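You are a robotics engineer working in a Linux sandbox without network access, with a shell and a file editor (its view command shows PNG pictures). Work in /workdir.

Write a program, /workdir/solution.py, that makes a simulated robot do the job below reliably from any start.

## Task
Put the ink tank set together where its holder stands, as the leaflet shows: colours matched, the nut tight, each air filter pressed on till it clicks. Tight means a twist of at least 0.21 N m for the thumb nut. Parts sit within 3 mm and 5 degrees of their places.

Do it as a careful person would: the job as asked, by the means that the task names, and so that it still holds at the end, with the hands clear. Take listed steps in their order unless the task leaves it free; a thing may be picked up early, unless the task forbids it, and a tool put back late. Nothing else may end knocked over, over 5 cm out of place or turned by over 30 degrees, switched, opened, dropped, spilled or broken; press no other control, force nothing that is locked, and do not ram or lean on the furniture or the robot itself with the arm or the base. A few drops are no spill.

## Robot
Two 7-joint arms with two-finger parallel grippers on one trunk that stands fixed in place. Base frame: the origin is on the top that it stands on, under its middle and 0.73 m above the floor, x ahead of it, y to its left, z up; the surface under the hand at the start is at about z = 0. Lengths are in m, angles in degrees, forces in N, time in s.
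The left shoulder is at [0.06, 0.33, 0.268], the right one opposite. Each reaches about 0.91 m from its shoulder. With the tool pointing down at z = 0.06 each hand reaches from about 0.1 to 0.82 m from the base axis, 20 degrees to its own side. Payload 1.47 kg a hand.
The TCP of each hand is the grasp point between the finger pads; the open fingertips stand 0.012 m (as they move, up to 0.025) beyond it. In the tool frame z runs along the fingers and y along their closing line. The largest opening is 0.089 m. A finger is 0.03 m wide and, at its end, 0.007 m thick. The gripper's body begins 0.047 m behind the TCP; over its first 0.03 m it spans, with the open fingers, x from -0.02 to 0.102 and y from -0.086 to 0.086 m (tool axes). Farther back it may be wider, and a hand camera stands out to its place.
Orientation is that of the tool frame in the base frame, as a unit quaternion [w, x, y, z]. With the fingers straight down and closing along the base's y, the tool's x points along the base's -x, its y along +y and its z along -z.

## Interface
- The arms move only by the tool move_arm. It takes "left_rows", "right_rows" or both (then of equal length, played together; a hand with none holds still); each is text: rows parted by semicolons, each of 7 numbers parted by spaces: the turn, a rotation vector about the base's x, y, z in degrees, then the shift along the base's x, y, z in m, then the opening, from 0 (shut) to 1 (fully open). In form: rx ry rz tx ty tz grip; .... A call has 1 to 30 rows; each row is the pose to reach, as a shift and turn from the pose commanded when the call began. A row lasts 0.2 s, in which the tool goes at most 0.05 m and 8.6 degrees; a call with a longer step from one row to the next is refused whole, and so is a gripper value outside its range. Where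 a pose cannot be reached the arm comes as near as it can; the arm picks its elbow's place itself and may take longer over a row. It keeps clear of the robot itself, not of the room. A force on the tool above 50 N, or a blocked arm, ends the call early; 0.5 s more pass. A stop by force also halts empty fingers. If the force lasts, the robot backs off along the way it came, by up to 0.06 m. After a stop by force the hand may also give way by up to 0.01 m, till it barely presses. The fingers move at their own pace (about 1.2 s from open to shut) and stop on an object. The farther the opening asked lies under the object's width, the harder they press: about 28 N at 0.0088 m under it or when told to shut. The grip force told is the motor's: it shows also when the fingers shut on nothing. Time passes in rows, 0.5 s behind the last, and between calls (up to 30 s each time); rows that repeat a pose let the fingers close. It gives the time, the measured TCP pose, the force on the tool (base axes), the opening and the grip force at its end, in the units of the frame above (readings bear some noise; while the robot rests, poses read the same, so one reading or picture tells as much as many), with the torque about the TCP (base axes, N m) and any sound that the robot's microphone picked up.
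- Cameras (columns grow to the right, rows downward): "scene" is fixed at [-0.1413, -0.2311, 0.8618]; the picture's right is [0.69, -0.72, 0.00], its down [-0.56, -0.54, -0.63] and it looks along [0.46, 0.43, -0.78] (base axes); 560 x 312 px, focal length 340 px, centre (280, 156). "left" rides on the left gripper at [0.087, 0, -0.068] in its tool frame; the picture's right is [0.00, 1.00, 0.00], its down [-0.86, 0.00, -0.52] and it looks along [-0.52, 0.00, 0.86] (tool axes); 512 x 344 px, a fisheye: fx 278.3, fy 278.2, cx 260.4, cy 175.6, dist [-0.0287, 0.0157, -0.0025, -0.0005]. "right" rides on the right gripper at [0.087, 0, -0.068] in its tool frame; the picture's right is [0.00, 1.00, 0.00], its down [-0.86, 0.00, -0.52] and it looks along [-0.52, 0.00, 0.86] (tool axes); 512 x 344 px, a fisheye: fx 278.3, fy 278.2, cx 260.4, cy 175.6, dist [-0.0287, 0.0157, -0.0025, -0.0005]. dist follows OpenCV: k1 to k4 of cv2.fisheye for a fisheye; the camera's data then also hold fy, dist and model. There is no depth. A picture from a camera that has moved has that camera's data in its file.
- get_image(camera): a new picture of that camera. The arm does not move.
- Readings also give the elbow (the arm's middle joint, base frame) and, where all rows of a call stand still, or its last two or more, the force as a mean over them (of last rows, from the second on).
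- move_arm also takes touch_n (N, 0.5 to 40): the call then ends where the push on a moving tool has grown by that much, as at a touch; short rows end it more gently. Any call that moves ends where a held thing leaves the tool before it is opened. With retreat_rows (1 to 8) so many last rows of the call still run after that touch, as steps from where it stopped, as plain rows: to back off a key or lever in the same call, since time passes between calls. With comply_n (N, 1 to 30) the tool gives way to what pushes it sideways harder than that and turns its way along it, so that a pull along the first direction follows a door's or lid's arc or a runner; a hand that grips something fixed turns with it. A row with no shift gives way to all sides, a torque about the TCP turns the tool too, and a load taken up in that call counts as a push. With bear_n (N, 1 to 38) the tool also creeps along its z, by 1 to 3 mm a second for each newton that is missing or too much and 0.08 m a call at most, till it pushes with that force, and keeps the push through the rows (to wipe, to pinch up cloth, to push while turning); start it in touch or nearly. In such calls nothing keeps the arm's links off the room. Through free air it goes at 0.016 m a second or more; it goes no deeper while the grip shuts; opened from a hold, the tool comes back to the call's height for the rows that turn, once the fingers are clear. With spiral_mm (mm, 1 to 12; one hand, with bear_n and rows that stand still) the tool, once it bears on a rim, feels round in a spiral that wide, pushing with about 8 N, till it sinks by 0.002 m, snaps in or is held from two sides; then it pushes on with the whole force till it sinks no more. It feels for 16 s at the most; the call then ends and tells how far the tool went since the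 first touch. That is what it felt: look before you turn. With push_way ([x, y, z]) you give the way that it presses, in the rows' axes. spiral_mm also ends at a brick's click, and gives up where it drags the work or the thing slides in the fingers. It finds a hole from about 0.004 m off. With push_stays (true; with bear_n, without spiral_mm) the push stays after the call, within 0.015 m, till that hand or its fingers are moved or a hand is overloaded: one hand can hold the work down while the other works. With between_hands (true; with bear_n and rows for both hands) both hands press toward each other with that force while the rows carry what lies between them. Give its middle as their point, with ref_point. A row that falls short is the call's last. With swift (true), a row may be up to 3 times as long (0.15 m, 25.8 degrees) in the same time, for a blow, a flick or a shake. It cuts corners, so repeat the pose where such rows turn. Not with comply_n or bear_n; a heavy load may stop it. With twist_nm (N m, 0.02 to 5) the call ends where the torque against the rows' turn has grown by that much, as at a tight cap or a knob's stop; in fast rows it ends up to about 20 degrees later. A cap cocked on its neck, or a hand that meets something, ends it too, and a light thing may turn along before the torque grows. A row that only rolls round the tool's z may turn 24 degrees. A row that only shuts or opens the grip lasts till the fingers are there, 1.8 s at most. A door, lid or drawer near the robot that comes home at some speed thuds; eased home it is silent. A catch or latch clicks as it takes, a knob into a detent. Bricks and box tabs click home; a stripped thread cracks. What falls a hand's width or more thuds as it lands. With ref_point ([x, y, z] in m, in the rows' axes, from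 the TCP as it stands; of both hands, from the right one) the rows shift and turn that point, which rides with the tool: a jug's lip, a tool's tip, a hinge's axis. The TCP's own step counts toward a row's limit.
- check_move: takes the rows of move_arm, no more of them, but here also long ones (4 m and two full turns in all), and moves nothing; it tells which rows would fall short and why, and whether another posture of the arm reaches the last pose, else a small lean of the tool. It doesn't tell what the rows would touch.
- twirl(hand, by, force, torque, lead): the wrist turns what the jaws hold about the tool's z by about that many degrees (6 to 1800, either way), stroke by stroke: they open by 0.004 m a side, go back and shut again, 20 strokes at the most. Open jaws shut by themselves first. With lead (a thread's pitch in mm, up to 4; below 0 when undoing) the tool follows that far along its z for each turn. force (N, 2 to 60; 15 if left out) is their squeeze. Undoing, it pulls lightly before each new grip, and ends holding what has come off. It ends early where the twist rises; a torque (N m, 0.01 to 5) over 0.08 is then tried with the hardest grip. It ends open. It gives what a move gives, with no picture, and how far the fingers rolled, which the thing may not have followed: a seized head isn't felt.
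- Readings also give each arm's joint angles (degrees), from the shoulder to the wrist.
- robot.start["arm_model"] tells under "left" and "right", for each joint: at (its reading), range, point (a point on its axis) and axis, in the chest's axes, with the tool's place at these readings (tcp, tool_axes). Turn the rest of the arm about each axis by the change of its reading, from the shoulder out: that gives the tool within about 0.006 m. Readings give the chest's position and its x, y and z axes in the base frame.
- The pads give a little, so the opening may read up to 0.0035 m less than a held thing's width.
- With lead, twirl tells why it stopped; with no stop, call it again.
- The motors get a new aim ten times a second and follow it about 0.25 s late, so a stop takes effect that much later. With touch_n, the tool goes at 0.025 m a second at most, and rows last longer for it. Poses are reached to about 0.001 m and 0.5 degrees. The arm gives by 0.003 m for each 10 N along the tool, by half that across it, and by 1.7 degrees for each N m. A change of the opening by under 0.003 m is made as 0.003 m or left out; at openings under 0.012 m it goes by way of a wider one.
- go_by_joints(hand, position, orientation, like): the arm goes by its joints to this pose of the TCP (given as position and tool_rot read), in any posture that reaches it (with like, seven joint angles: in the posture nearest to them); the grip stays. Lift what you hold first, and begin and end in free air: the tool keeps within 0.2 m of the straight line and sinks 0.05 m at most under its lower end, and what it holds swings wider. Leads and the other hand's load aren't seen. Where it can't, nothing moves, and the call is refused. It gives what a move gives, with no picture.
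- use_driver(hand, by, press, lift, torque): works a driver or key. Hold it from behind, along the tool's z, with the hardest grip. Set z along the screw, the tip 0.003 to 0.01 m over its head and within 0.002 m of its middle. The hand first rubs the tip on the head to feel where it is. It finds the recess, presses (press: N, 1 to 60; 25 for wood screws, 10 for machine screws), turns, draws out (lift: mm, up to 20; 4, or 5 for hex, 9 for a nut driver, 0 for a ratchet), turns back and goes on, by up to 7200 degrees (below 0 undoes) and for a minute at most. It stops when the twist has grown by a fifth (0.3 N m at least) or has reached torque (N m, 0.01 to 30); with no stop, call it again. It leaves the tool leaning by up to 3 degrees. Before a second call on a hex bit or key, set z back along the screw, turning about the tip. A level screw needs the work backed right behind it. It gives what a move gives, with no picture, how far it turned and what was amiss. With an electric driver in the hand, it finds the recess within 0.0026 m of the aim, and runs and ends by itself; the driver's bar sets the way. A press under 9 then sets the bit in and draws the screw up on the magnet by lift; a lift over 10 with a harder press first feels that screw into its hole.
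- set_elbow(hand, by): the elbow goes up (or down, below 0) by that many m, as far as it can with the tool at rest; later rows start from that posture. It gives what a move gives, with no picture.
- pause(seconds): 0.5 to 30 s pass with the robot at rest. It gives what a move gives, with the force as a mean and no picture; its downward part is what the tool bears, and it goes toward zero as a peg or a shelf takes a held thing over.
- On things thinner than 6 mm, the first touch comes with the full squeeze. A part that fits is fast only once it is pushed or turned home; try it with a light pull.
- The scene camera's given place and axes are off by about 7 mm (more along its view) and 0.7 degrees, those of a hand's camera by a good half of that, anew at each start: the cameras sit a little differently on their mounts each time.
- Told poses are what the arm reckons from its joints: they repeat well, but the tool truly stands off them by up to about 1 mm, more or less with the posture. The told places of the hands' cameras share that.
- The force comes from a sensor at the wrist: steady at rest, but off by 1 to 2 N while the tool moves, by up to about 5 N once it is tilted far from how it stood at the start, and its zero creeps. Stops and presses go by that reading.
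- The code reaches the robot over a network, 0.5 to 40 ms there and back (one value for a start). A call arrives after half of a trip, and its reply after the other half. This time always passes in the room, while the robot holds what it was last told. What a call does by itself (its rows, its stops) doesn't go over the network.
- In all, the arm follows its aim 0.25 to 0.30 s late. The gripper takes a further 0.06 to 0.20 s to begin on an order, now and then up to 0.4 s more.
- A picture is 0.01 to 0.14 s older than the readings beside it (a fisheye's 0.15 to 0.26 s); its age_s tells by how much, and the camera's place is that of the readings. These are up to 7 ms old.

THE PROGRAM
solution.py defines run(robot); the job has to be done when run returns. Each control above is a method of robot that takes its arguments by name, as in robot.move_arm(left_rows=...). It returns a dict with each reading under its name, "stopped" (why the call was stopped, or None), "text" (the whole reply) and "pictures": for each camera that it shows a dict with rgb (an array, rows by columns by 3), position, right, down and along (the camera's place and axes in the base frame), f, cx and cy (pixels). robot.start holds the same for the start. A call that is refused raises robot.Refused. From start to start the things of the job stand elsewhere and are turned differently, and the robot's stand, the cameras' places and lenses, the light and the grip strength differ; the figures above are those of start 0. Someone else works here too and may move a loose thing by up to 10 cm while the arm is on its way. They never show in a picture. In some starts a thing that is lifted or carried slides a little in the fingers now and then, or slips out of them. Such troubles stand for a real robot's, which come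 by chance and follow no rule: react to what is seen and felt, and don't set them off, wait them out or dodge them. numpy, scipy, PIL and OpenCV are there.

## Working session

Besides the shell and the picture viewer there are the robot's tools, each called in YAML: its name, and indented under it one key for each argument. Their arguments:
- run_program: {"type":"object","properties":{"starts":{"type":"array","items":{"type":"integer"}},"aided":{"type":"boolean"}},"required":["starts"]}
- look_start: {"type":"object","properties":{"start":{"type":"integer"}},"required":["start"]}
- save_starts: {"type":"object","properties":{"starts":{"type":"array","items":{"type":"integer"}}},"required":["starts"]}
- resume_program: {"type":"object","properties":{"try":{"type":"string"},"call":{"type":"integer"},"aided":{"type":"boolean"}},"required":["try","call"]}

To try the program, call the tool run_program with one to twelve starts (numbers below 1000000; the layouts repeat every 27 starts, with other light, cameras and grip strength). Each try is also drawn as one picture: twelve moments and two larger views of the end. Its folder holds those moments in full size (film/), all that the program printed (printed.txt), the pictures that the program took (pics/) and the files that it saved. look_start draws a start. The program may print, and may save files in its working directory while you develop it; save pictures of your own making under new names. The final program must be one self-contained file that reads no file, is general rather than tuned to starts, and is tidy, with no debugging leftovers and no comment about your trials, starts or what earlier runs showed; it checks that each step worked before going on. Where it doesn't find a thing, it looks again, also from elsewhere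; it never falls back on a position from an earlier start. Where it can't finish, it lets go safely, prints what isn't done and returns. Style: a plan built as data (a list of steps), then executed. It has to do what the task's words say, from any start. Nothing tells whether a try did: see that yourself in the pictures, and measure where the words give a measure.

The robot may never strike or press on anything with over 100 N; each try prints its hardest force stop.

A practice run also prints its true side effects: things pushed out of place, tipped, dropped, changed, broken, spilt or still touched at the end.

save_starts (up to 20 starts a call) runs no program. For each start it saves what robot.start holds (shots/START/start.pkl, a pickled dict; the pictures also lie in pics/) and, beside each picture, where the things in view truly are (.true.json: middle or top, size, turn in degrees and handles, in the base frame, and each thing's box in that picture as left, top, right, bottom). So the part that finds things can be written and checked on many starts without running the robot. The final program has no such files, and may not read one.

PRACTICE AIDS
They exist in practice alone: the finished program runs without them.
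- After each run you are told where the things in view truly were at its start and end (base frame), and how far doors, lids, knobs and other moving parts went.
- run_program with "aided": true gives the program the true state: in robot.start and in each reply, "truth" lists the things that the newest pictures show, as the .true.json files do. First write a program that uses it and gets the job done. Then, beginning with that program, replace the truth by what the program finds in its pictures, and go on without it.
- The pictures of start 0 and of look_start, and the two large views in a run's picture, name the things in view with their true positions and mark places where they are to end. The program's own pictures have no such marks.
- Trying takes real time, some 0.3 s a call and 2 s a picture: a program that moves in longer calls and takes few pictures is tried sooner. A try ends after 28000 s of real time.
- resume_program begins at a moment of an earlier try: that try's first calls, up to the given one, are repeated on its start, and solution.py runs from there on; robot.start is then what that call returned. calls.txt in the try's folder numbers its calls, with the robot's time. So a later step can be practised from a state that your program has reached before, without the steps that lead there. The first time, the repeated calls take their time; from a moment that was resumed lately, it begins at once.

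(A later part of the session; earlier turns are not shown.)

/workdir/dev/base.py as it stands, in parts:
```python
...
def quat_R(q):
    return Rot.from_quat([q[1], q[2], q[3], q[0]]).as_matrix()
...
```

```bash
cd /workdir/runs/004_start0; python3 -c "
import pickle,numpy as np,sys
sys.path.insert(0,'/workdir/dev')
from base import *
L=pickle.load(open('log.pkl','rb'))
np.set_printoptions(precision=4,suppress=True,linewidth=200)
for i,e in enumerate(L):
    h=e['cam'];r=e['read'];R=quat_R(r[h+'_tool_rot']);p=np.array(r[h+'_position'])
    print(i,e['tag'],h,R.T@(e['pic']['position']-p),R.T@e['pic']['along'],r[h+'_joint angles'],r['right_opening'])
print(L[3]['read']['text'])
from PIL import Image
idx=[i for i,e in enumerate(L) if e['tag'].startswith('grip') or e['tag'].startswith('own')]
W=Image.new('RGB',(512*4,344*4))
for k,i in enumerate(idx): W.paste(Image.fromarray(L[i]['pic']['rgb']).rotate(180),(512*(k%4),344*(k//4)))
W.save('/tmp/m0.png')
"
```

```text
0 holder left [ 0.0877  0.0004 -0.0681] [-0.5166  0.001   0.8562] [69.7, -52.6, -30.5, 162.5, -25.0, 69.1, -150.0] 0.0888
1 holder left [ 0.0877 -0.0001 -0.0683] [-0.5158 -0.0005  0.8568] [116.8, -100.0, -54.5, 154.7, -60.8, 114.9, -175.4] 0.0888
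2 holder left [ 0.0876  0.0002 -0.0682] [-0.516  -0.0007  0.8566] [144.3, -72.4, -67.4, 136.6, -54.6, 117.0, -163.2] 0.0888
3 holder left [ 0.0878  0.     -0.0681] [-0.5166  0.0005  0.8562] [158.1, -115.7, -46.7, 140.2, -66.0, 150.0, -175.6] 0.0888
4 holder left [ 0.0877  0.0003 -0.068 ] [-0.5163 -0.0013  0.8564] [158.4, -115.1, -46.7, 139.8, -65.1, 149.9, -175.5] 0.0888
5 holder left [ 0.0877  0.0003 -0.0683] [-0.5153 -0.0013  0.8569] [159.3, -115.6, -46.1, 139.7, -65.0, 150.5, -175.2] 0.0888
6 holder left [ 0.0873  0.0002 -0.0682] [-0.5152  0.0006  0.8571] [158.9, -115.6, -45.6, 139.7, -64.3, 150.4, -175.2] 0.0888
7 blacklying left [ 0.0876  0.0005 -0.0682] [-0.5152 -0.0016  0.857 ] [156.5, -116.3, -44.6, 141.4, -62.3, 150.9, -175.3] 0.0888
8 blacklying left [ 0.0874 -0.0001 -0.0682] [-0.5159  0.0011  0.8566] [141.9, -116.3, -43.8, 146.4, -57.6, 150.1, -174.8] 0.0888
9 blacklying left [ 0.0875  0.0002 -0.0681] [-0.5168  0.0003  0.856 ] [61.2, -100.1, -68.3, 130.2, -81.0, 123.8, -168.3] 0.0888
10 blacklying left [ 0.0875  0.0001 -0.068 ] [-0.5176  0.0007  0.8556] [55.0, -97.7, -70.8, 127.3, -73.6, 114.8, -114.0] 0.0888
11 holder right [ 0.0862 -0.0006 -0.0675] [-0.5172  0.001   0.8558] [33.5, 20.6, 40.7, 105.6, -14.2, 59.7, -100.4] 0.0888
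12 holder right [ 0.086  -0.0001 -0.0676] [-0.5166  0.0015  0.8563] [25.3, 40.4, 41.6, 82.1, 0.3, 79.7, -117.4] 0.0888
13 holder right [ 0.0862 -0.0001 -0.0676] [-0.5174  0.0007  0.8557] [18.3, 4.2, 54.0, 124.4, -10.3, 46.1, -146.3] 0.0888
14 holder right [ 0.0861 -0.0004 -0.0676] [-0.5179  0.0001  0.8554] [4.0, 40.1, 77.4, 106.3, -42.1, 70.6, -174.8] 0.0888
15 holder right [ 0.0862 -0.0004 -0.0676] [-0.519  -0.0002  0.8548] [44.9, 76.5, 95.0, 48.1, -80.6, 128.6, -174.4] 0.0888
16 holder right [ 0.0861 -0.0004 -0.0676] [-0.5187 -0.001   0.8549] [43.9, 81.5, 108.1, 51.5, -92.1, 134.3, -175.2] 0.0888
17 holder right [ 0.0861 -0.0005 -0.0674] [-0.5187  0.0006  0.8548] [42.9, 81.8, 108.4, 53.1, -91.8, 134.1, -175.6] 0.0888
18 cyantank right [ 0.086  -0.0004 -0.0678] [-0.5184 -0.002   0.8552] [41.6, 82.2, 108.7, 55.0, -91.3, 133.9, -175.4] 0.0888
19 cyantank right [ 0.086  -0.0004 -0.0676] [-0.5172 -0.0006  0.8558] [-24.7, 101.4, 111.6, 121.3, -90.5, 91.2, -175.5] 0.0888
20 cyantank right [ 0.0862 -0.0003 -0.0676] [-0.5183  0.0007  0.8552] [-22.7, 93.6, 104.6, 130.3, -104.2, 92.0, -119.9] 0.0888
21 cyantank right [ 0.086  -0.0005 -0.0674] [-0.5175  0.0021  0.8556] [-2.0, 88.6, 106.5, 87.8, -77.4, 107.2, -90.6] 0.0888
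22 cyantank right [ 0.0859 -0.0004 -0.0678] [-0.5175  0.0002  0.8557] [29.0, 80.0, 104.5, 53.6, -90.1, 132.3, -175.4] 0.0888
23 cyantank right [ 0.0865 -0.0002 -0.0676] [-0.5185 -0.0018  0.8552] [-43.8, 94.9, 93.3, 141.0, -109.2, 61.4, -149.1] 0.0888
24 nut right [ 0.0861 -0.0004 -0.0677] [-0.5181 -0.0008  0.8553] [-17.9, 74.9, 94.9, 123.7, -71.4, 96.3, -163.9] 0.0888
25 nut right [ 0.0861 -0.0004 -0.0678] [-0.518  -0.0013  0.8553] [-50.8, 80.3, 99.0, 160.0, -100.3, 74.0, -111.3] 0.0888
26 nut right [ 0.0862 -0.0002 -0.0677] [-0.5165  0.0005  0.8563] [-27.3, 61.0, 99.6, 148.2, -87.3, 82.8, -55.7] 0.0888
27 nut right [ 0.0861 -0.0006 -0.0675] [-0.5176  0.0028  0.8556] [-28.5, 83.4, 91.6, 115.0, -57.2, 90.4, -93.7] 0.0888
28 bar right [ 0.0863 -0.0006 -0.0672] [-0.5182 -0.      0.8552] [-43.8, 75.4, 106.0, 150.5, -67.9, 84.5, -72.3] 0.0888
29 bar right [ 0.0862 -0.0005 -0.0678] [-0.5174  0.0004  0.8557] [-39.3, 89.5, 112.6, 149.2, -69.4, 102.2, -157.6] 0.0888
30 bar right [ 0.0863 -0.     -0.0674] [-0.5185 -0.0016  0.855 ] [-19.6, 117.6, 124.6, 145.5, -77.9, 133.1, -175.8] 0.0888
31 grip 90 1.00 left [ 0.0877  0.0003 -0.0682] [-0.5157 -0.0017  0.8567] [127.1, -115.2, -27.5, 134.0, -57.9, 106.0, -175.4] 0.0888
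32 own 1.00 right [ 0.0861 -0.0004 -0.0671] [-0.5187  0.0002  0.8549] [-19.8, 95.8, 129.9, 119.1, -73.5, 127.6, -167.0] 0.0888
33 grip 90 0.60 left [ 0.0877  0.0004 -0.0682] [-0.5157 -0.0018  0.8567] [127.1, -115.2, -27.6, 134.0, -57.9, 106.0, -175.4] 0.0528
34 own 0.60 right [ 0.0861 -0.0004 -0.0672] [-0.5188  0.0002  0.8549] [-19.8, 95.8, 129.9, 119.1, -73.5, 127.6, -167.0] 0.0528
35 grip 90 0.25 left [ 0.0877  0.0003 -0.0682] [-0.5157 -0.0018  0.8567] [127.1, -115.2, -27.6, 134.0, -57.9, 106.0, -175.4] 0.0221
36 own 0.25 right [ 0.0861 -0.0004 -0.0672] [-0.5188  0.0002  0.8549] [-19.8, 95.8, 129.9, 119.1, -73.5, 127.6, -167.0] 0.0221
37 grip 90 0.00 left [ 0.0877  0.0003 -0.0682] [-0.5157 -0.0018  0.8567] [127.1, -115.2, -27.6, 134.0, -57.9, 106.0, -175.4] 0.0
38 own 0.00 right [ 0.0861 -0.0004 -0.0671] [-0.5188  0.0001  0.8548] [-19.8, 95.8, 129.9, 119.1, -73.5, 127.6, -167.0] 0.0
39 grip 0 1.00 left [ 0.0877  0.0004 -0.0682] [-0.5157 -0.0018  0.8567] [127.1, -115.2, -27.6, 134.0, -57.9, 106.0, -175.4] 0.0888
40 grip 0 0.60 left [ 0.0877  0.0003 -0.0682] [-0.5158 -0.0018  0.8567] [127.1, -115.2, -27.6, 134.0, -57.9, 106.0, -175.4] 0.0528
41 grip 0 0.25 left [ 0.0877  0.0003 -0.0682] [-0.5158 -0.0018  0.8567] [127.1, -115.2, -27.6, 134.0, -57.9, 106.0, -175.4] 0.0221
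42 grip 0 0.00 left [ 0.0877  0.0003 -0.0682] [-0.5158 -0.0018  0.8567] [127.1, -115.2, -27.6, 134.0, -57.9, 106.0, -175.4] 0.0
43 grip -20 1.00 left [ 0.0877  0.0004 -0.0682] [-0.5157 -0.0018  0.8567] [127.1, -115.2, -27.6, 134.0, -57.9, 106.0, -175.4] 0.0888
44 grip -20 0.60 left [ 0.0877  0.0003 -0.0682] [-0.5157 -0.0018  0.8567] [127.1, -115.2, -27.6, 134.0, -57.9, 106.0, -175.4] 0.0528
45 grip -20 0.25 left [ 0.0877  0.0003 -0.0682] [-0.5157 -0.0018  0.8567] [127.1, -115.2, -27.6, 134.0, -57.9, 106.0, -175.4] 0.0221
46 grip -20 0.00 left [ 0.0877  0.0004 -0.0682] [-0.5157 -0.0018  0.8567] [127.1, -115.2, -27.6, 134.0, -57.9, 106.0, -175.4] 0.0
clock: 18.9
left_position: [0.2788, 0.1649, 0.1817]
left_tool_rot: [-0.091, 0.845, 0.521, 0.08]
left_ft_force: [0.7, -0.2, 0.0]
left_mean force: [0.61, -0.32, -0.2]
left_wrist_torque: [0.05, 0.12, 0.01]
left_opening: 0.0888
left_grip_force: 0.1
left_joint angles: [158.1, -115.7, -46.7, 140.2, -66.0, 150.0, -175.6]
left_elbow: [0.3339, 0.3991, 0.1729]
right_position: [0.4009, -0.1992, 0.3004]
right_tool_rot: [0.0, 0.0, 1.0, 0.0]
right_ft_force: [-0.1, -0.1, 0.1]
right_mean force: [-0.13, -0.16, 0.09]
right_wrist_torque: [0.01, -0.02, 0.02]
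right_opening: 0.0888
right_grip_force: 0.0
right_joint angles: [7.3, -22.7, 11.4, 126.8, 4.5, 75.4, -163.3]
right_elbow: [-0.006, -0.328, 0.5579]
chest position: [-0.0, 0.0001, 0.2679]
chest axes: [[1.0, 0.0, 0.0], [0.0, 1.0, 0.0], [0.0, 0.0, 1.0]]
```

View /tmp/m0.png

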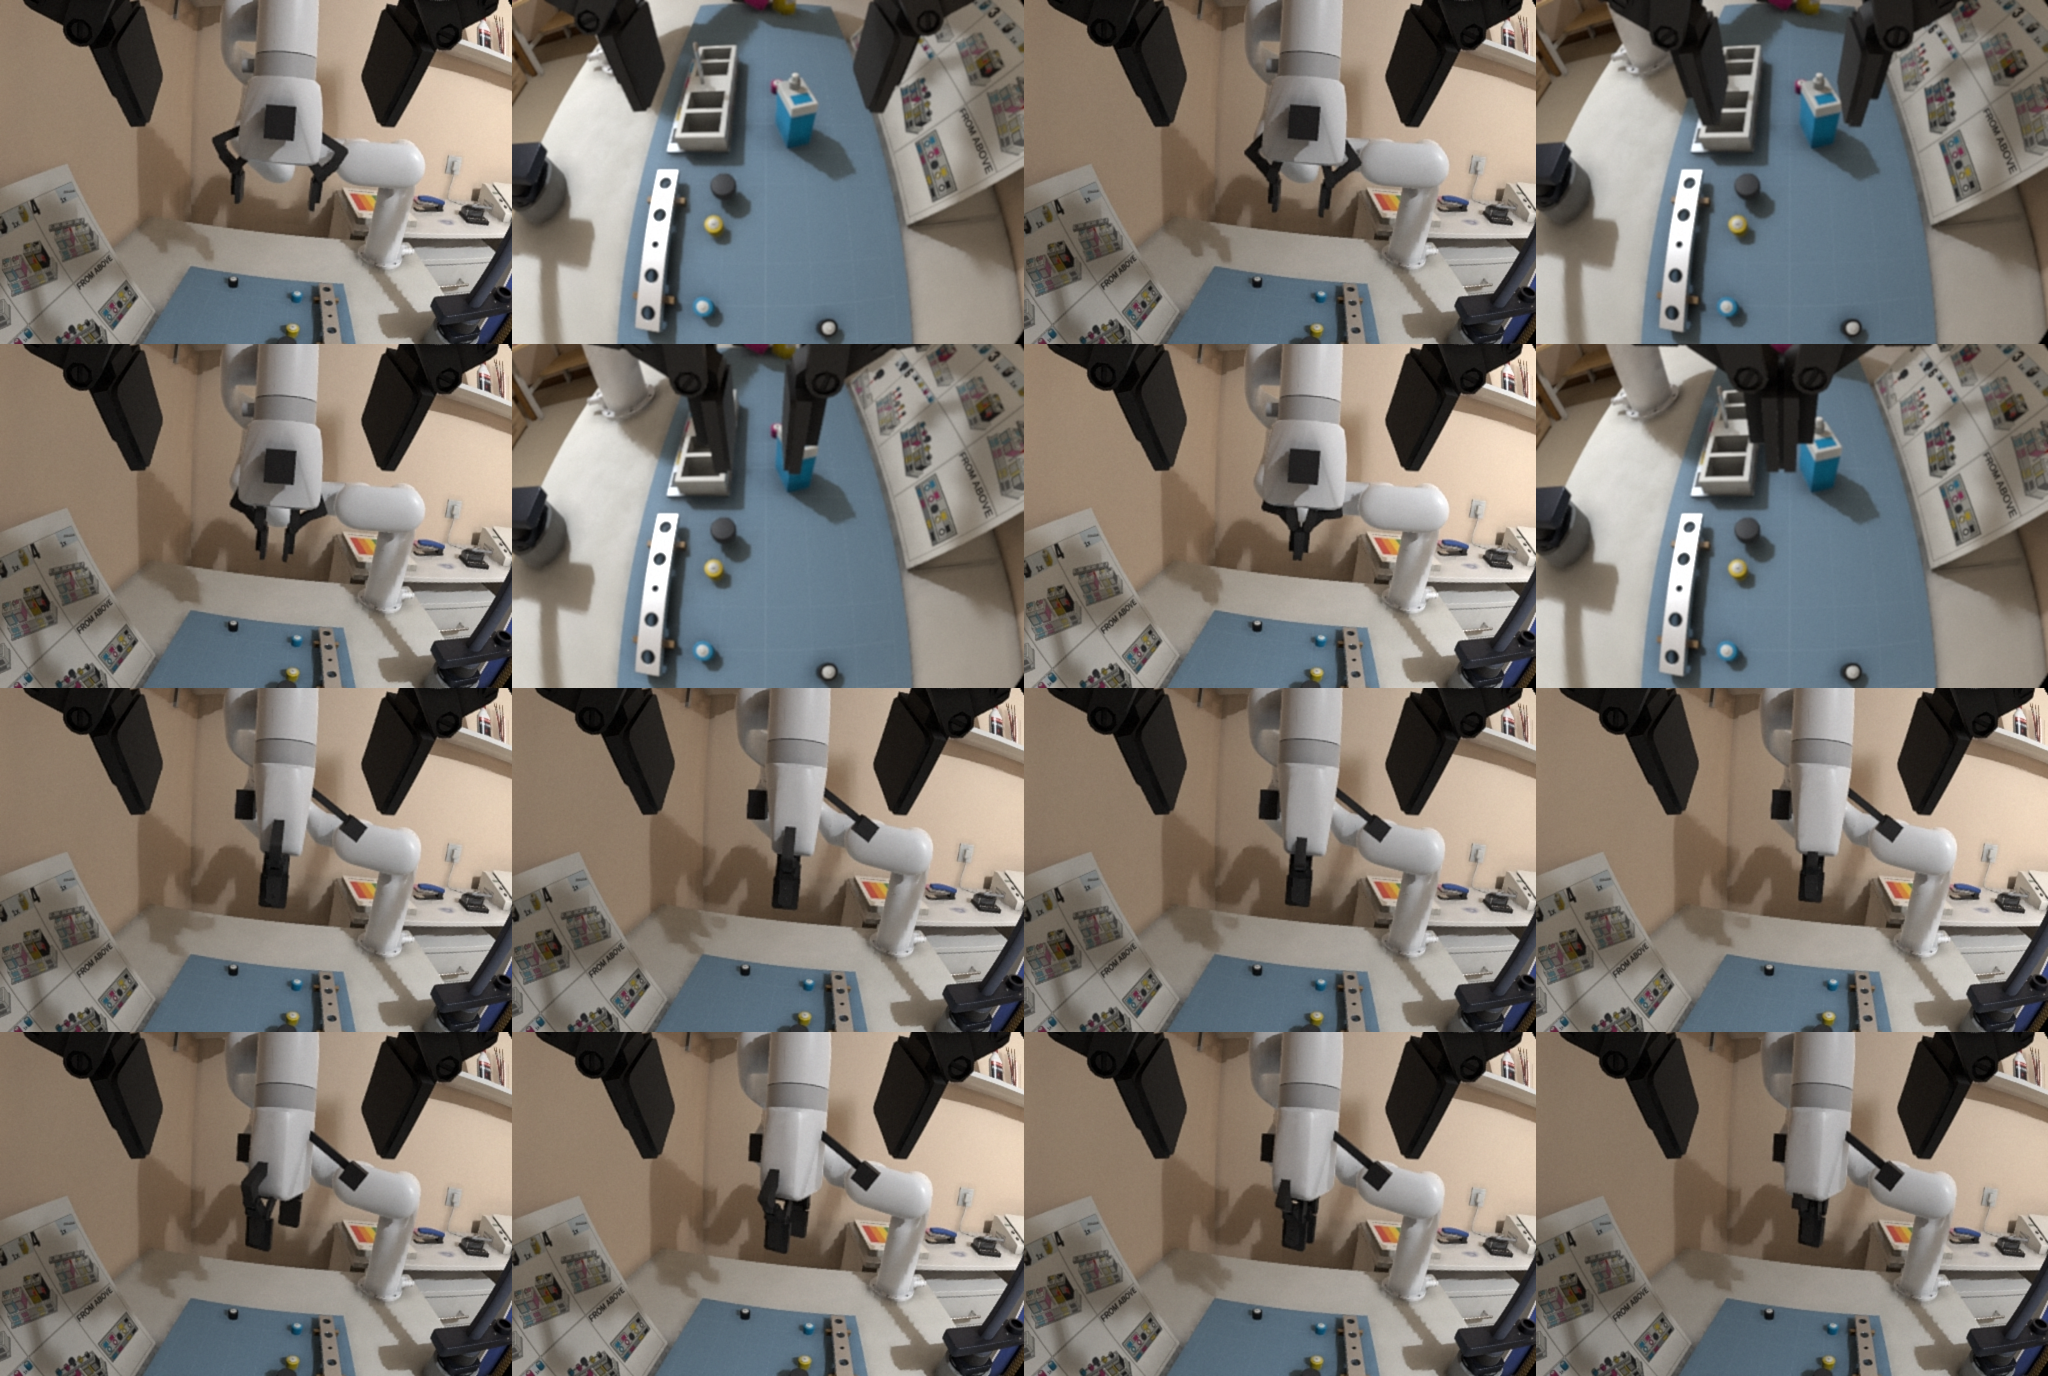

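```bash
cd /workdir
python3 -c "
from PIL import Image
import pickle
W=Image.new('RGB',(256*8,172*7))
for i in range(27):
    st=pickle.load(open(f'/workdir/shots/{i}/start.pkl','rb'))
    for j,c in enumerate(('left','right')):
        k=2*i+j
        W.paste(Image.fromarray(st['pictures'][c]['rgb']).rotate(180).resize((256,172)),(256*(k%8),172*(k//8)))
W.save(f'/tmp/m0.png')
import numpy as np
for i in range(0,27,4):
    st=pickle.load(open(f'/workdir/shots/{i}/start.pkl','rb'))
    for h in ('left','right'):
        p=st['pictures'][h]; print(i,h,p['cx'],p['cy'],p['fy'],p['dist'],st[h+'_joint angles'],st[h+'_tool_rot'])
"
```

```text
0 left 260.4 175.6 278.2 [-0.0287  0.0157 -0.0025 -0.0005] [61.5, -37.9, -48.8, 129.1, -28.0, 79.4, -154.8] [0.0, -0.002, 1.0, 0.0]
0 right 260.4 175.6 278.2 [-0.0287  0.0157 -0.0025 -0.0005] [18.5, 20.6, 21.9, 83.7, -7.8, 77.1, -139.2] [0.0, 0.0, 1.0, 0.0]
4 left 260.4 175.6 278.2 [-0.0287  0.0157 -0.0025 -0.0005] [-58.4, -20.5, 28.8, 112.8, 9.8, 85.4, 148.0] [0.0, 0.0, 1.0, 0.0]
4 right 260.4 175.6 278.2 [-0.0287  0.0157 -0.0025 -0.0005] [35.7, -9.8, 4.0, 110.0, 0.7, 79.8, -140.5] [-0.001, 0.0, 1.0, 0.0]
8 left 260.4 175.6 278.2 [-0.0287  0.0157 -0.0025 -0.0005] [-49.4, -39.8, 23.3, 125.1, 14.7, 92.3, 149.5] [0.001, 0.0, 1.0, 0.0]
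8 right 260.4 175.6 278.2 [-0.0287  0.0157 -0.0025 -0.0005] [45.6, 5.1, 4.2, 93.4, -0.3, 81.6, -130.3] [-0.001, 0.0, 1.0, 0.0]
12 left 260.4 175.6 278.2 [-0.0287  0.0157 -0.0025 -0.0005] [-81.8, -16.0, 16.2, 116.2, 4.5, 79.1, 112.9] [0.0, 0.0, 1.0, 0.0]
12 right 260.4 175.6 278.2 [-0.0287  0.0157 -0.0025 -0.0005] [-3.1, 17.4, 36.4, 90.9, -10.7, 75.1, -145.2] [0.001, 0.0, 1.0, 0.0]
16 left 260.4 175.6 278.2 [-0.0287  0.0157 -0.0025 -0.0005] [-38.8, -9.1, 25.8, 117.4, 4.2, 70.9, 165.3] [0.0, 0.001, 1.0, 0.0]
16 right 260.4 175.6 278.2 [-0.0287  0.0157 -0.0025 -0.0005] [30.1, 8.2, 10.0, 94.3, -1.5, 77.6, -139.7] [0.0, 0.0, 1.0, 0.0]
20 left 260.4 175.6 278.2 [-0.0287  0.0157 -0.0025 -0.0005] [-30.1, -14.3, 5.8, 120.3, 1.6, 73.9, 155.2] [0.001, -0.001, 1.0, -0.001]
20 right 260.4 175.6 278.2 [-0.0287  0.0157 -0.0025 -0.0005] [24.9, 5.4, 13.2, 98.4, -1.2, 76.3, -141.6] [-0.001, 0.0, 1.0, 0.0]
24 left 260.4 175.6 278.2 [-0.0287  0.0157 -0.0025 -0.0005] [65.5, -45.9, -38.1, 130.5, -26.3, 88.8, -142.6] [-0.001, 0.001, 1.0, 0.0]
24 right 260.4 175.6 278.2 [-0.0287  0.0157 -0.0025 -0.0005] [35.2, -10.8, 4.0, 114.1, 0.8, 76.6, -141.1] [0.0, 0.001, 1.0, 0.0]
```

View /tmp/m0.png

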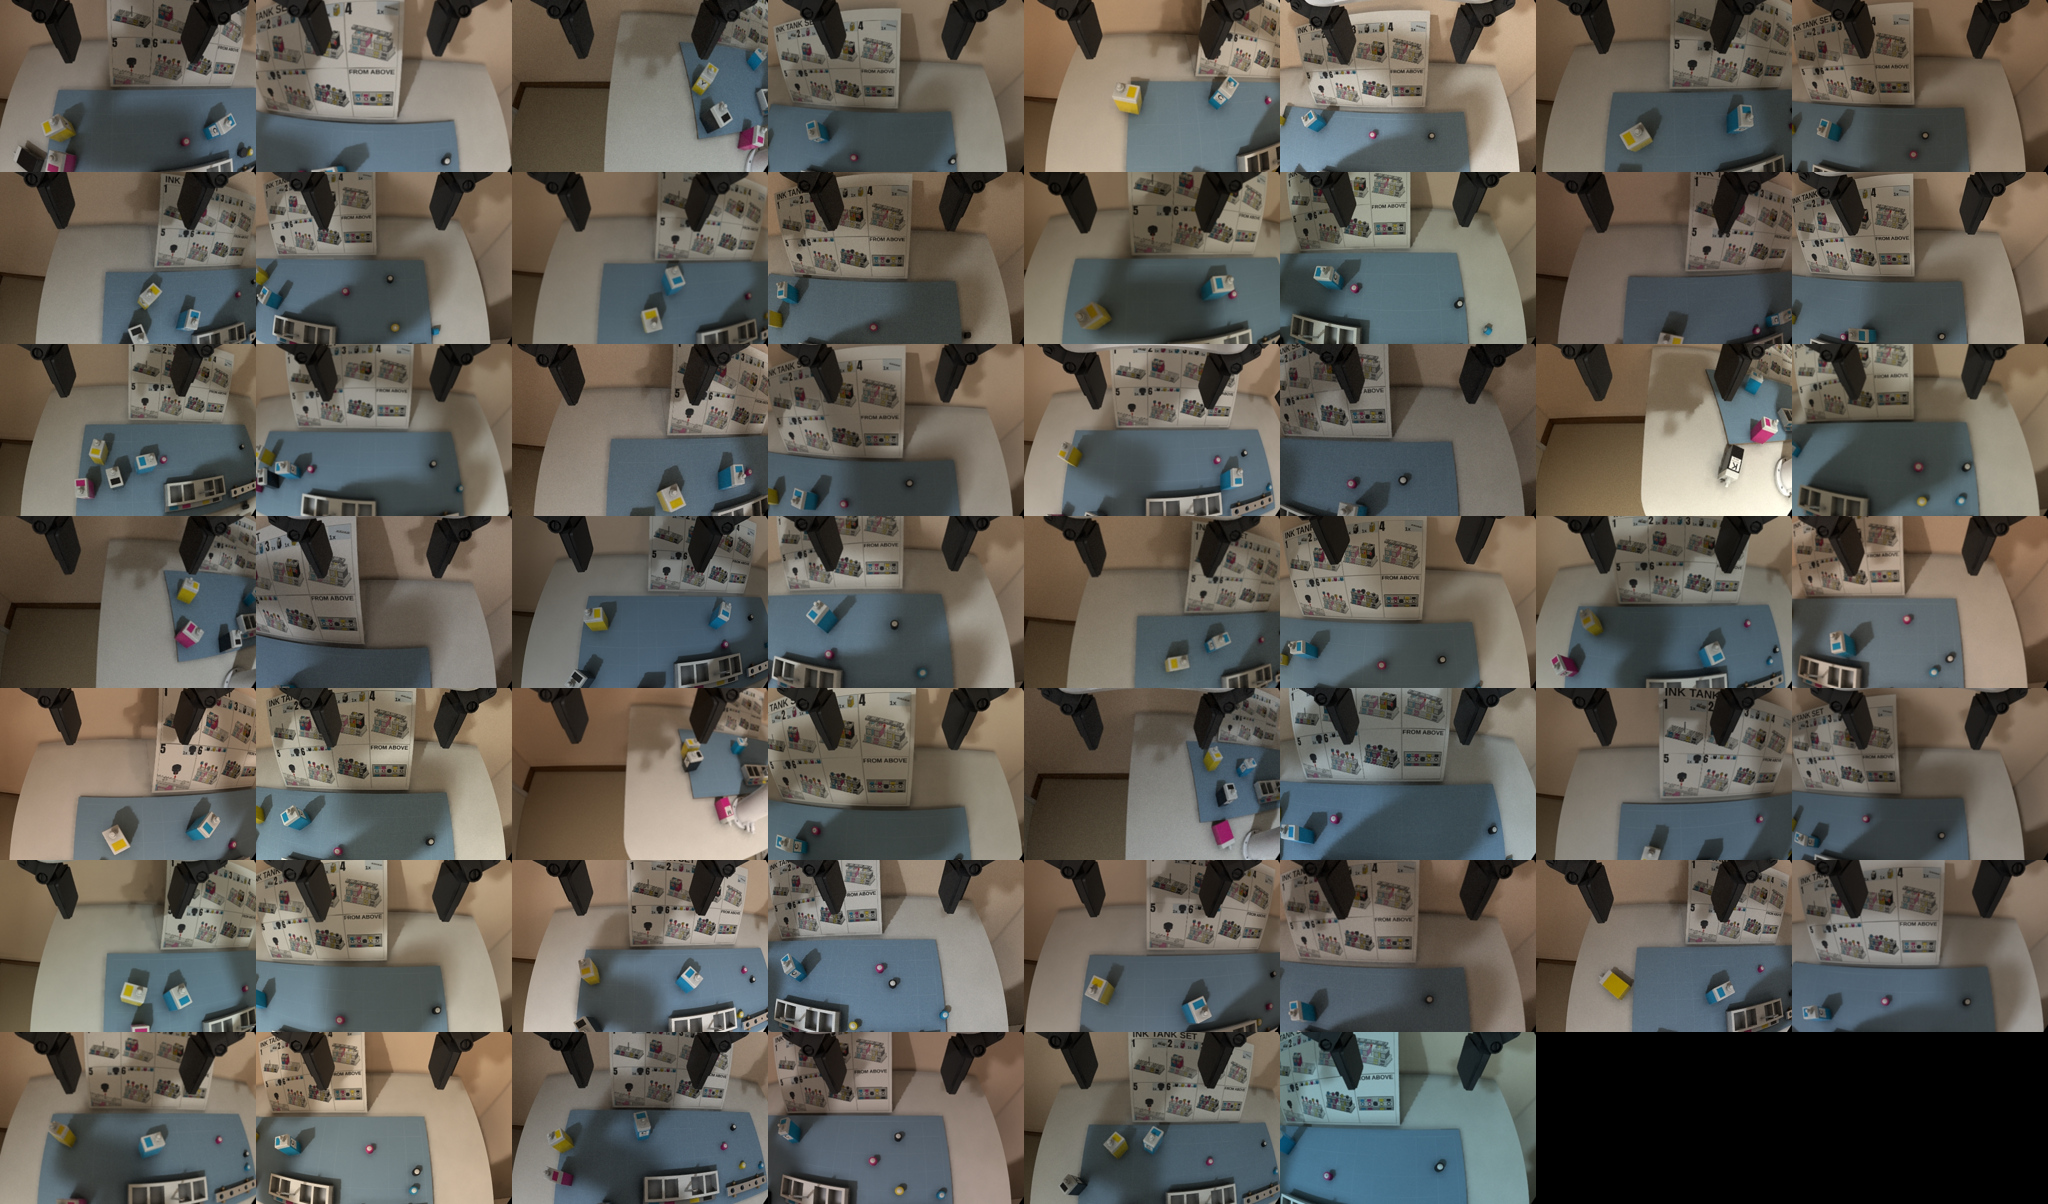

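```bash
cd /workdir; cat > dev/mv.py <<'EOF'
"""dev helper: camera + rectification"""
import numpy as np, cv2, pickle, json, glob
from PIL import Image
from scipy.spatial.transform import Rotation as Rot
np.set_printoptions(precision=4,suppress=True,linewidth=200)
class Cam:
    def __init__(s,pic,corr=np.zeros(6)):
        s.pic=pic; s.rgb=pic['rgb']
        R=np.array([pic['right'],pic['down'],pic['along']],float).T
        u,_,vt=np.linalg.svd(R); s.R0=u@vt; s.p0=np.array(pic['position'],float)
        s.set(corr)
    def set(s,c):
        s.p=s.p0+s.R0@c[:3]; s.R=s.R0@Rot.from_rotvec(c[3:]).as_matrix()
    def proj(s,X):
        q=(np.asarray(X)-s.p)@s.R; p=s.pic
        r=np.hypot(q[...,0],q[...,1])+1e-12; t=np.arctan2(r,q[...,2]); k=p['dist']; t2=t*t
        d=t*(1+t2*(k[0]+t2*(k[1]+t2*(k[2]+t2*k[3]))))/r
        return np.stack([p['cx']+p['f']*d*q[...,0],p['cy']+p['fy']*d*q[...,1]],-1)
def loadpic(f):
    d=json.load(open(f.replace('.png','.json'))); d['rgb']=np.array(Image.open(f).convert('RGB')); return d
def rect(c,o,u,v,W,H,res,grid=0.01):
    a,b=np.meshgrid((np.arange(W)-W/2)*res,(np.arange(H)-H/2)*res)
    X=np.array(o)+a[...,None]*np.array(u)+b[...,None]*np.array(v)
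    uv=c.proj(X).astype(np.float32)
    im=cv2.remap(c.rgb,uv[...,0],uv[...,1],cv2.INTER_CUBIC)
    if grid:
        n=grid/res
        for i in range(-int(W/2/n),int(W/2/n)+1):
            for j in range(-int(H/2/n),int(H/2/n)+1):
                cv2.circle(im,(int(W/2+i*n),int(H/2+j*n)),2 if (i%5==0 and j%5==0) else 1,(255,0,0),-1)
    return im
EOF
cd dev; python3 -c "
from mv import *
L=pickle.load(open('../runs/004_start0/log.pkl','rb'))
a=Cam(L[12]['pic']); b=Cam(loadpic('../runs/003_start0/pics/036_right.png'))
ims=[rect(a,[0.262,0.175,0.05],[0,-1,0],[-1,0,0],1000,450,0.00025),rect(a,[0.262,0.175,0.013],[0,-1,0],[-1,0,0],1000,450,0.00025),rect(b,[0.262,0.175,0.05],[0,-1,0],[-1,0,0],1000,450,0.00025)]
Image.fromarray(np.vstack(ims)).save('/tmp/m0.png')
W=Image.new('RGB',(512*3,344*3))
for k,i in enumerate([19,20,23,21,25,26,9,10,30]): W.paste(Image.fromarray(L[i]['pic']['rgb']).rotate(180).crop((128,86,384,258)).resize((512,344),Image.BICUBIC),(512*(k%3),344*(k//3)))
W.save('/tmp/m1.png')
"
```

```text
(no output)
```

View /tmp/m0.png

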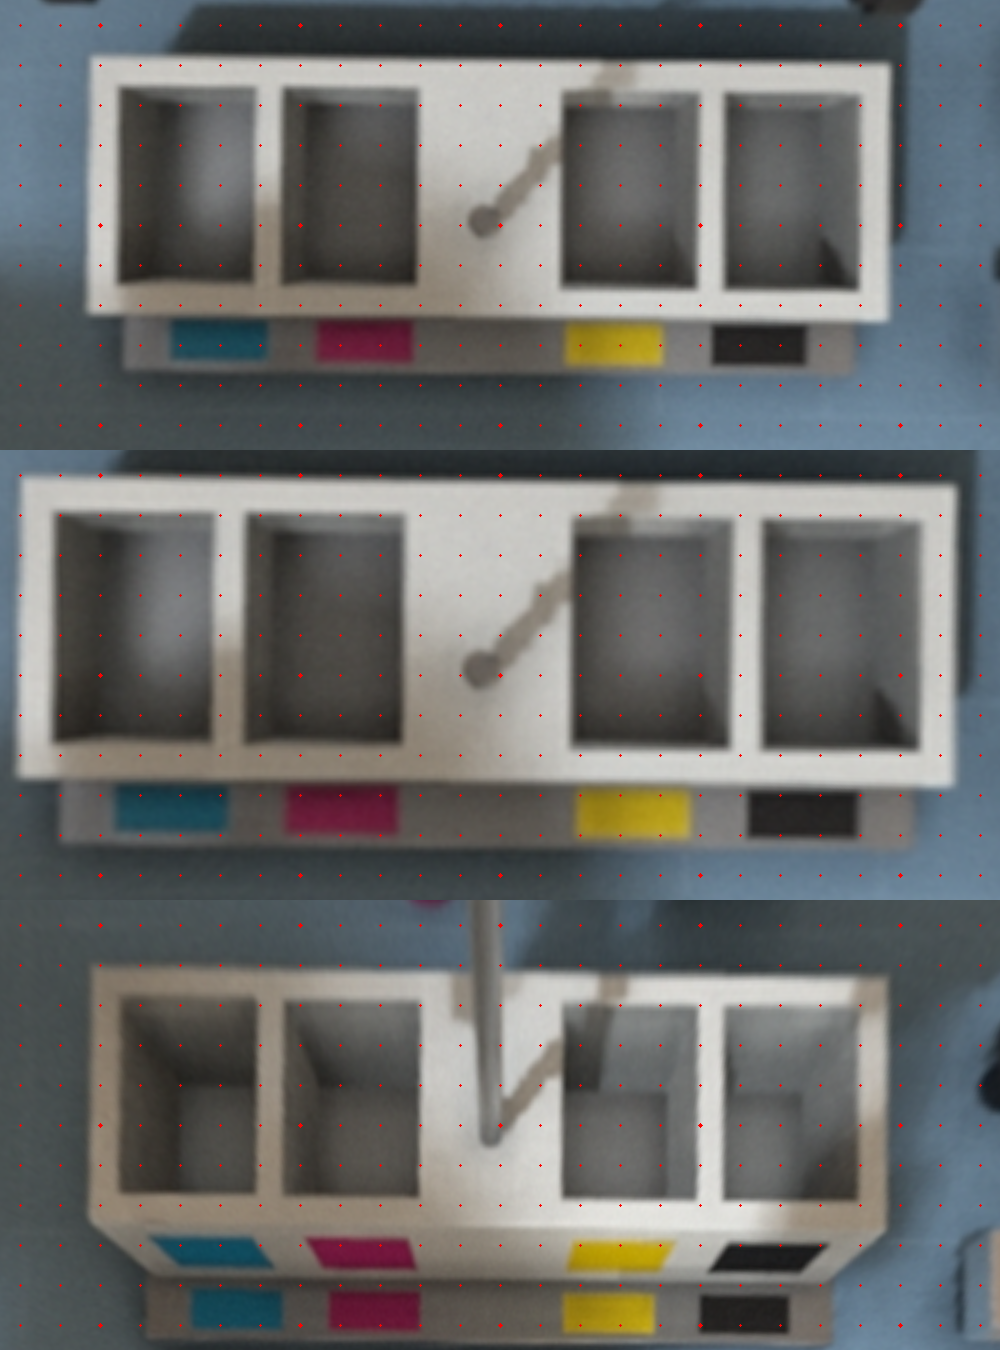

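View /tmp/m1.png

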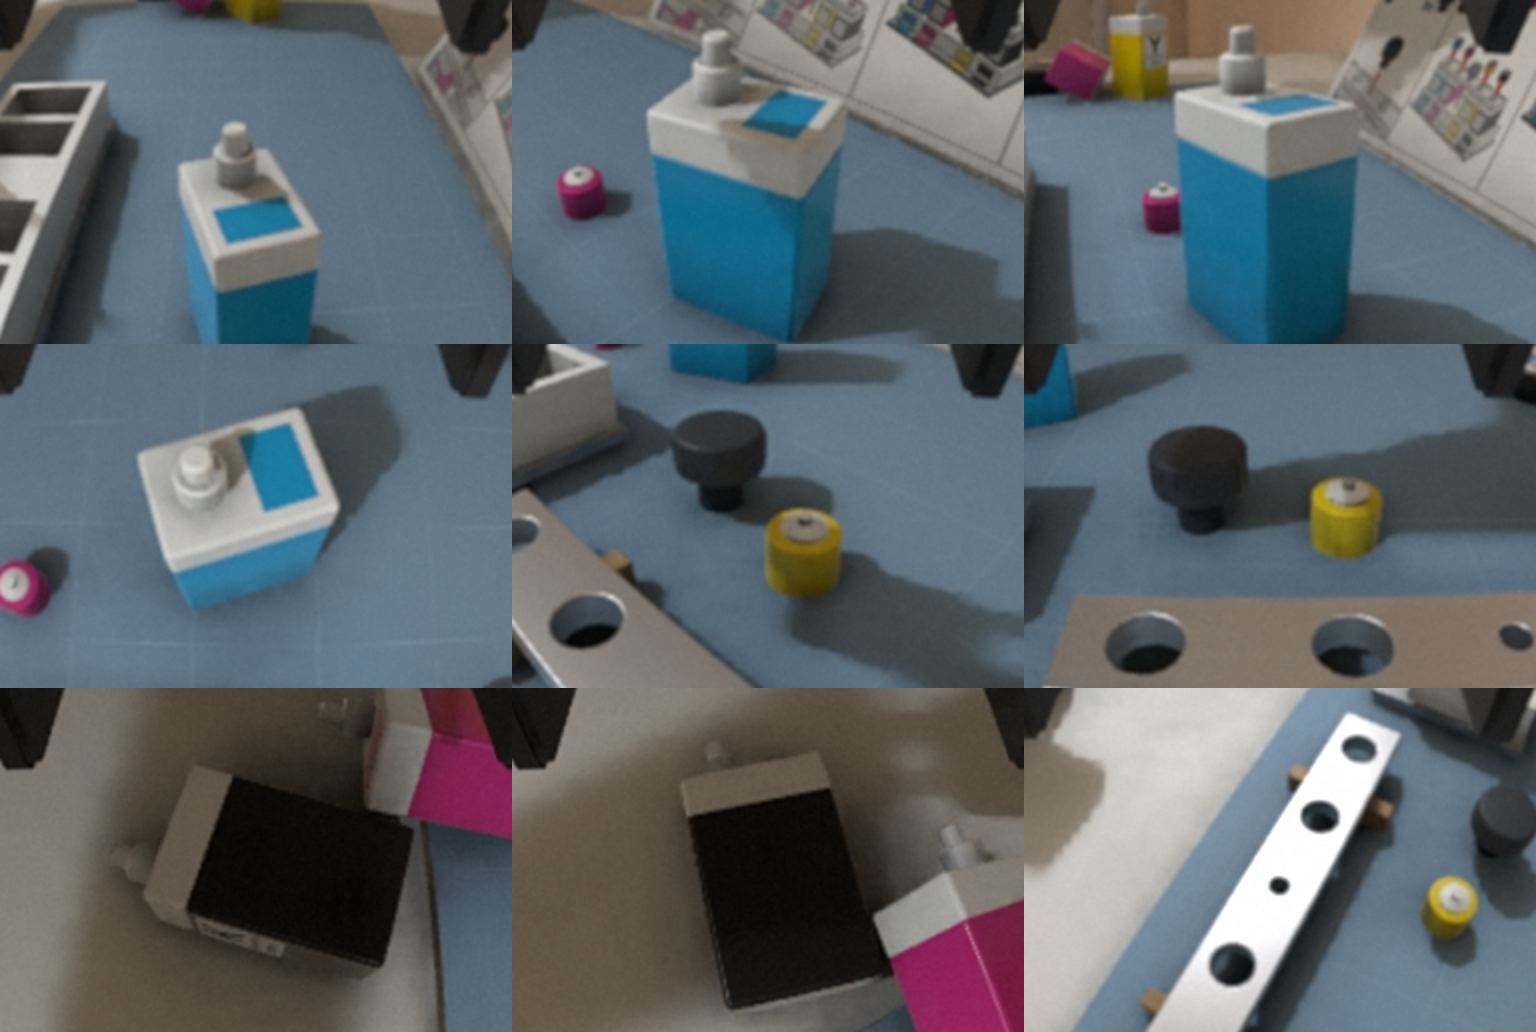

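```bash
cd /workdir; cat > dev/p0_head.py <<'EOF'
import math
from dataclasses import dataclass, field

import cv2
import numpy as np
from scipy.spatial.transform import Rotation

# ---------------------------------------------------------------- poses

X, Y, Z = np.eye(3)


def unit(v):
    v = np.asarray(v, float)
    return v / (np.linalg.norm(v, axis=-1, keepdims=True) + 1e-12)


def turn(axis, degrees):
    return Rotation.from_rotvec(unit(axis) * math.radians(degrees)).as_matrix()


def pose(rot=np.eye(3), at=(0, 0, 0)):
    out = np.eye(4)
    out[:3, :3], out[:3, 3] = rot, at
    return out


def shift(x=0.0, y=0.0, z=0.0):
    return pose(at=(x, y, z))


def inv(t):
    return np.linalg.inv(t)


def apply(t, points):
    return np.asarray(points, float) @ t[:3, :3].T + t[:3, 3]


def nudge(v):
    """The pose of a shift (m) followed by a rotation vector (rad)."""
    return pose(Rotation.from_rotvec(v[3:]).as_matrix(), v[:3])


def gap(a, b):
    """Distance (m) and angle (degrees) between two poses."""
    angle = Rotation.from_matrix(a[:3, :3].T @ b[:3, :3]).magnitude()
    return np.linalg.norm(a[:3, 3] - b[:3, 3]), math.degrees(angle)


def blend(a, b, share):
    spin = Rotation.from_matrix(b[:3, :3] @ a[:3, :3].T).as_rotvec()
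    rot = Rotation.from_rotvec(spin * share).as_matrix() @ a[:3, :3]
    return pose(rot, a[:3, 3] + share * (b[:3, 3] - a[:3, 3]))


def mean_pose(poses):
    poses = np.array(poses)
    return pose(Rotation.from_matrix(poses[:, :3, :3]).mean().as_matrix(), poses[:, :3, 3].mean(0))


def heading(v):
    return math.degrees(math.atan2(v[1], v[0]))


def tilt_of(t):
    return math.degrees(math.acos(np.clip(t[2, 2], -1, 1)))


def tool_down(at, side, lean=0.0):
    """Fingers down, the camera on the side with that heading; lean swings the tips toward that side."""
    return pose(turn(Z, side) @ turn(Y, -lean) @ np.diag([1.0, -1.0, -1.0]), at)

EOF
cat > dev/p1_kin.py <<'EOF'

# ---------------------------------------------------------------- kinematics

class Chain:
    """One arm's joints. The upper arm's roll is held fixed, which keeps the elbow up."""

    FREE = [0, 1, 3, 4, 5, 6]

    def __init__(self, start, hand):
        model = start["arm_model"][hand]
        chest = pose(np.array(start["chest axes"]).T, start["chest position"])
        self.at = np.array(model["at"])
        self.low, self.high = np.array(model["range"]).T
        self.points = apply(chest, model["point"])
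        self.axes = unit(np.array(model["axis"]) @ chest[:3, :3].T)
        rot = Rotation.from_matrix(np.array(model["tool_axes"]).T).as_matrix()
        self.tool = chest @ pose(rot, model["tcp"])
        self.shoulder = self.points[0]
        self.cross = np.array([np.cross(np.eye(3), a) for a in self.axes])

    def forward(self, q):
        """For rows of joint angles: tool poses, and points and directions of the joints' axes."""
        angle = np.radians(np.atleast_2d(q) - self.at)
        rot = np.tile(np.eye(3), (len(angle), 1, 1))
        off = np.zeros((len(angle), 3))
        points, axes = [], []
        for j, k in enumerate(self.cross):
            point = rot @ self.points[j] + off
            points.append(point)
            axes.append(rot @ self.axes[j])
            a = angle[:, j, None, None]
            rot = rot @ (np.eye(3) + np.sin(a) * k + (1 - np.cos(a)) * (k @ k))
            off = point - rot @ self.points[j]
        tool = np.tile(np.eye(4), (len(angle), 1, 1))
        tool[:, :3, :3] = rot @ self.tool[:3, :3]
        tool[:, :3, 3] = rot @ self.tool[:3, 3] + off
        return tool, np.stack(points, 1), np.stack(axes, 1)

    def guess(self, targets):
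        wrist = targets[:, :3, 3] - 0.25 * targets[:, :3, 2] - self.shoulder
        q = np.tile([0.0, -10.0, 0.0, 115.0, 0.0, 75.0, 0.0], (len(targets), 1))
        q[:, 0] = np.degrees(np.arctan2(wrist[:, 1], wrist[:, 0])) * np.sign(self.axes[0, 2])
        tool, _, axes = self.forward(q)
        have, want = tool[:, :3, 1], targets[:, :3, 1]
        q[:, 6] = np.degrees(np.arctan2((np.cross(have, want) * axes[:, 6]).sum(1), (have * want).sum(1)))
        return q

    def inverse(self, targets, seed=None, margin=6.0):
        """Joint angles for tool poses, and whether each is reached inside the joints' ranges."""
        targets = np.reshape(targets, (-1, 4, 4))
        q = self.guess(targets) if seed is None else np.array(np.broadcast_to(seed, (len(targets), 7)))
        error = np.zeros(len(q))
        busy = np.arange(len(q))
        for _ in range(40):
            tool, points, axes = self.forward(q[busy])
            spin = Rotation.from_matrix(targets[busy, :3, :3] @ tool[:, :3, :3].transpose(0, 2, 1)).as_rotvec()
            miss = np.hstack([targets[busy, :3, 3] - tool[:, :3, 3], 0.3 * spin])
            error[busy] = np.linalg.norm(miss, axis=1)
            jac = np.concatenate([np.cross(axes, tool[:, None, :3, 3] - points), 0.3 * axes], 2)[:, self.FREE]
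            normal = jac @ jac.transpose(0, 2, 1) + (1e-5 + 0.1 * error[busy, None, None] ** 2) * np.eye(6)
            step = np.degrees(np.linalg.solve(normal, jac @ miss[..., None])[..., 0])
            step /= np.maximum(1, np.abs(step).max(1, keepdims=True) / 25)
            q[np.ix_(busy, self.FREE)] += step
            busy = busy[error[busy] > 1e-5]
            if not len(busy):
                break
        if seed is None:
            q[:, 6] = (q[:, 6] + 180) % 360 - 180
        inside = ((q > self.low + margin) & (q < self.high - margin)).all(1)
        return q, inside & (error < 2e-4)

EOF
cat > dev/e3.py <<'EOF'
import pickle, time
def run(robot):
    LOG=[]
    ch={h:Chain(robot.start,h) for h in ('left','right')}
    def goj(h,T):
        q,ok=ch[h].inverse(T)
        x,y,z,w=Rotation.from_matrix(T[:3,:3]).as_quat()
        try:
            o=robot.go_by_joints(hand=h,position=list(T[:3,3]),orientation=[w,x,y,z],like=list(q[0]))
        except robot.Refused as e:
            print('refused',h,T[:3,3].round(3),q.round(0),ok,e); return
        print(h,ok,'t',o['clock'],T[:3,3].round(4),o[h+'_position'],q[0].round(1),o[h+'_joint angles'],o['stopped'])
        return o
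    def polar(h,az,r,z,rel=0,lean=0):
        c=ch[h].shoulder
        return tool_down([c[0]+r*math.cos(math.radians(az)),c[1]+r*math.sin(math.radians(az)),z],az+rel,lean)
    def snap(h):
        o=robot.pause(seconds=0.5); im=robot.get_image(camera=h)
        LOG.append(dict(cam=h,read={k:v for k,v in o.items() if k!='pictures'},pic=im['pictures'][h],truth=im.get('truth')))
    o=goj('right',polar('right',0,0.35,0.3)); print(o['text'])
    for az,r in ((15,.40),(-30,.42),(-60,.36),(15,.40),(65,.38)):
        goj('left',polar('left',az,r,0.3,0,8)); snap('left')
    for az,r in ((20,.42),(50,.48),(75,.42)):
        goj('right',polar('right',az,r,0.3,0,8)); snap('right')
    pickle.dump(LOG,open('log.pkl','wb'))
    goj('right',polar('right',0,0.35,0.3))
    # how near its own base may the left hand go
    for lean in (0,-15,-30):
      for rel in (0,90):
        for r in (0.22,0.19,0.16,0.13,0.10):
            T=polar('left',90,r,0.06,0,lean)@pose(turn(Z,rel))
            T0=polar('left',90,0.3,0.2,0,lean)@pose(turn(Z,rel))
            if r==0.22: goj('left',T0)
            rv=Rotation.from_matrix(T[:3,:3]@T0[:3,:3].T).as_rotvec(degrees=True); d=T[:3,3]-T0[:3,3]
            o=robot.check_move(left_rows=' '.join('%.4f'%v for v in [*rv,*d,0.7]))
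            print(lean,rel,r,ch['left'].inverse(T)[0].round(0),o['text'])
    print(o)
EOF
cat dev/p0_head.py dev/p1_kin.py dev/e3.py > solution.py
```

```text
(no output)
```

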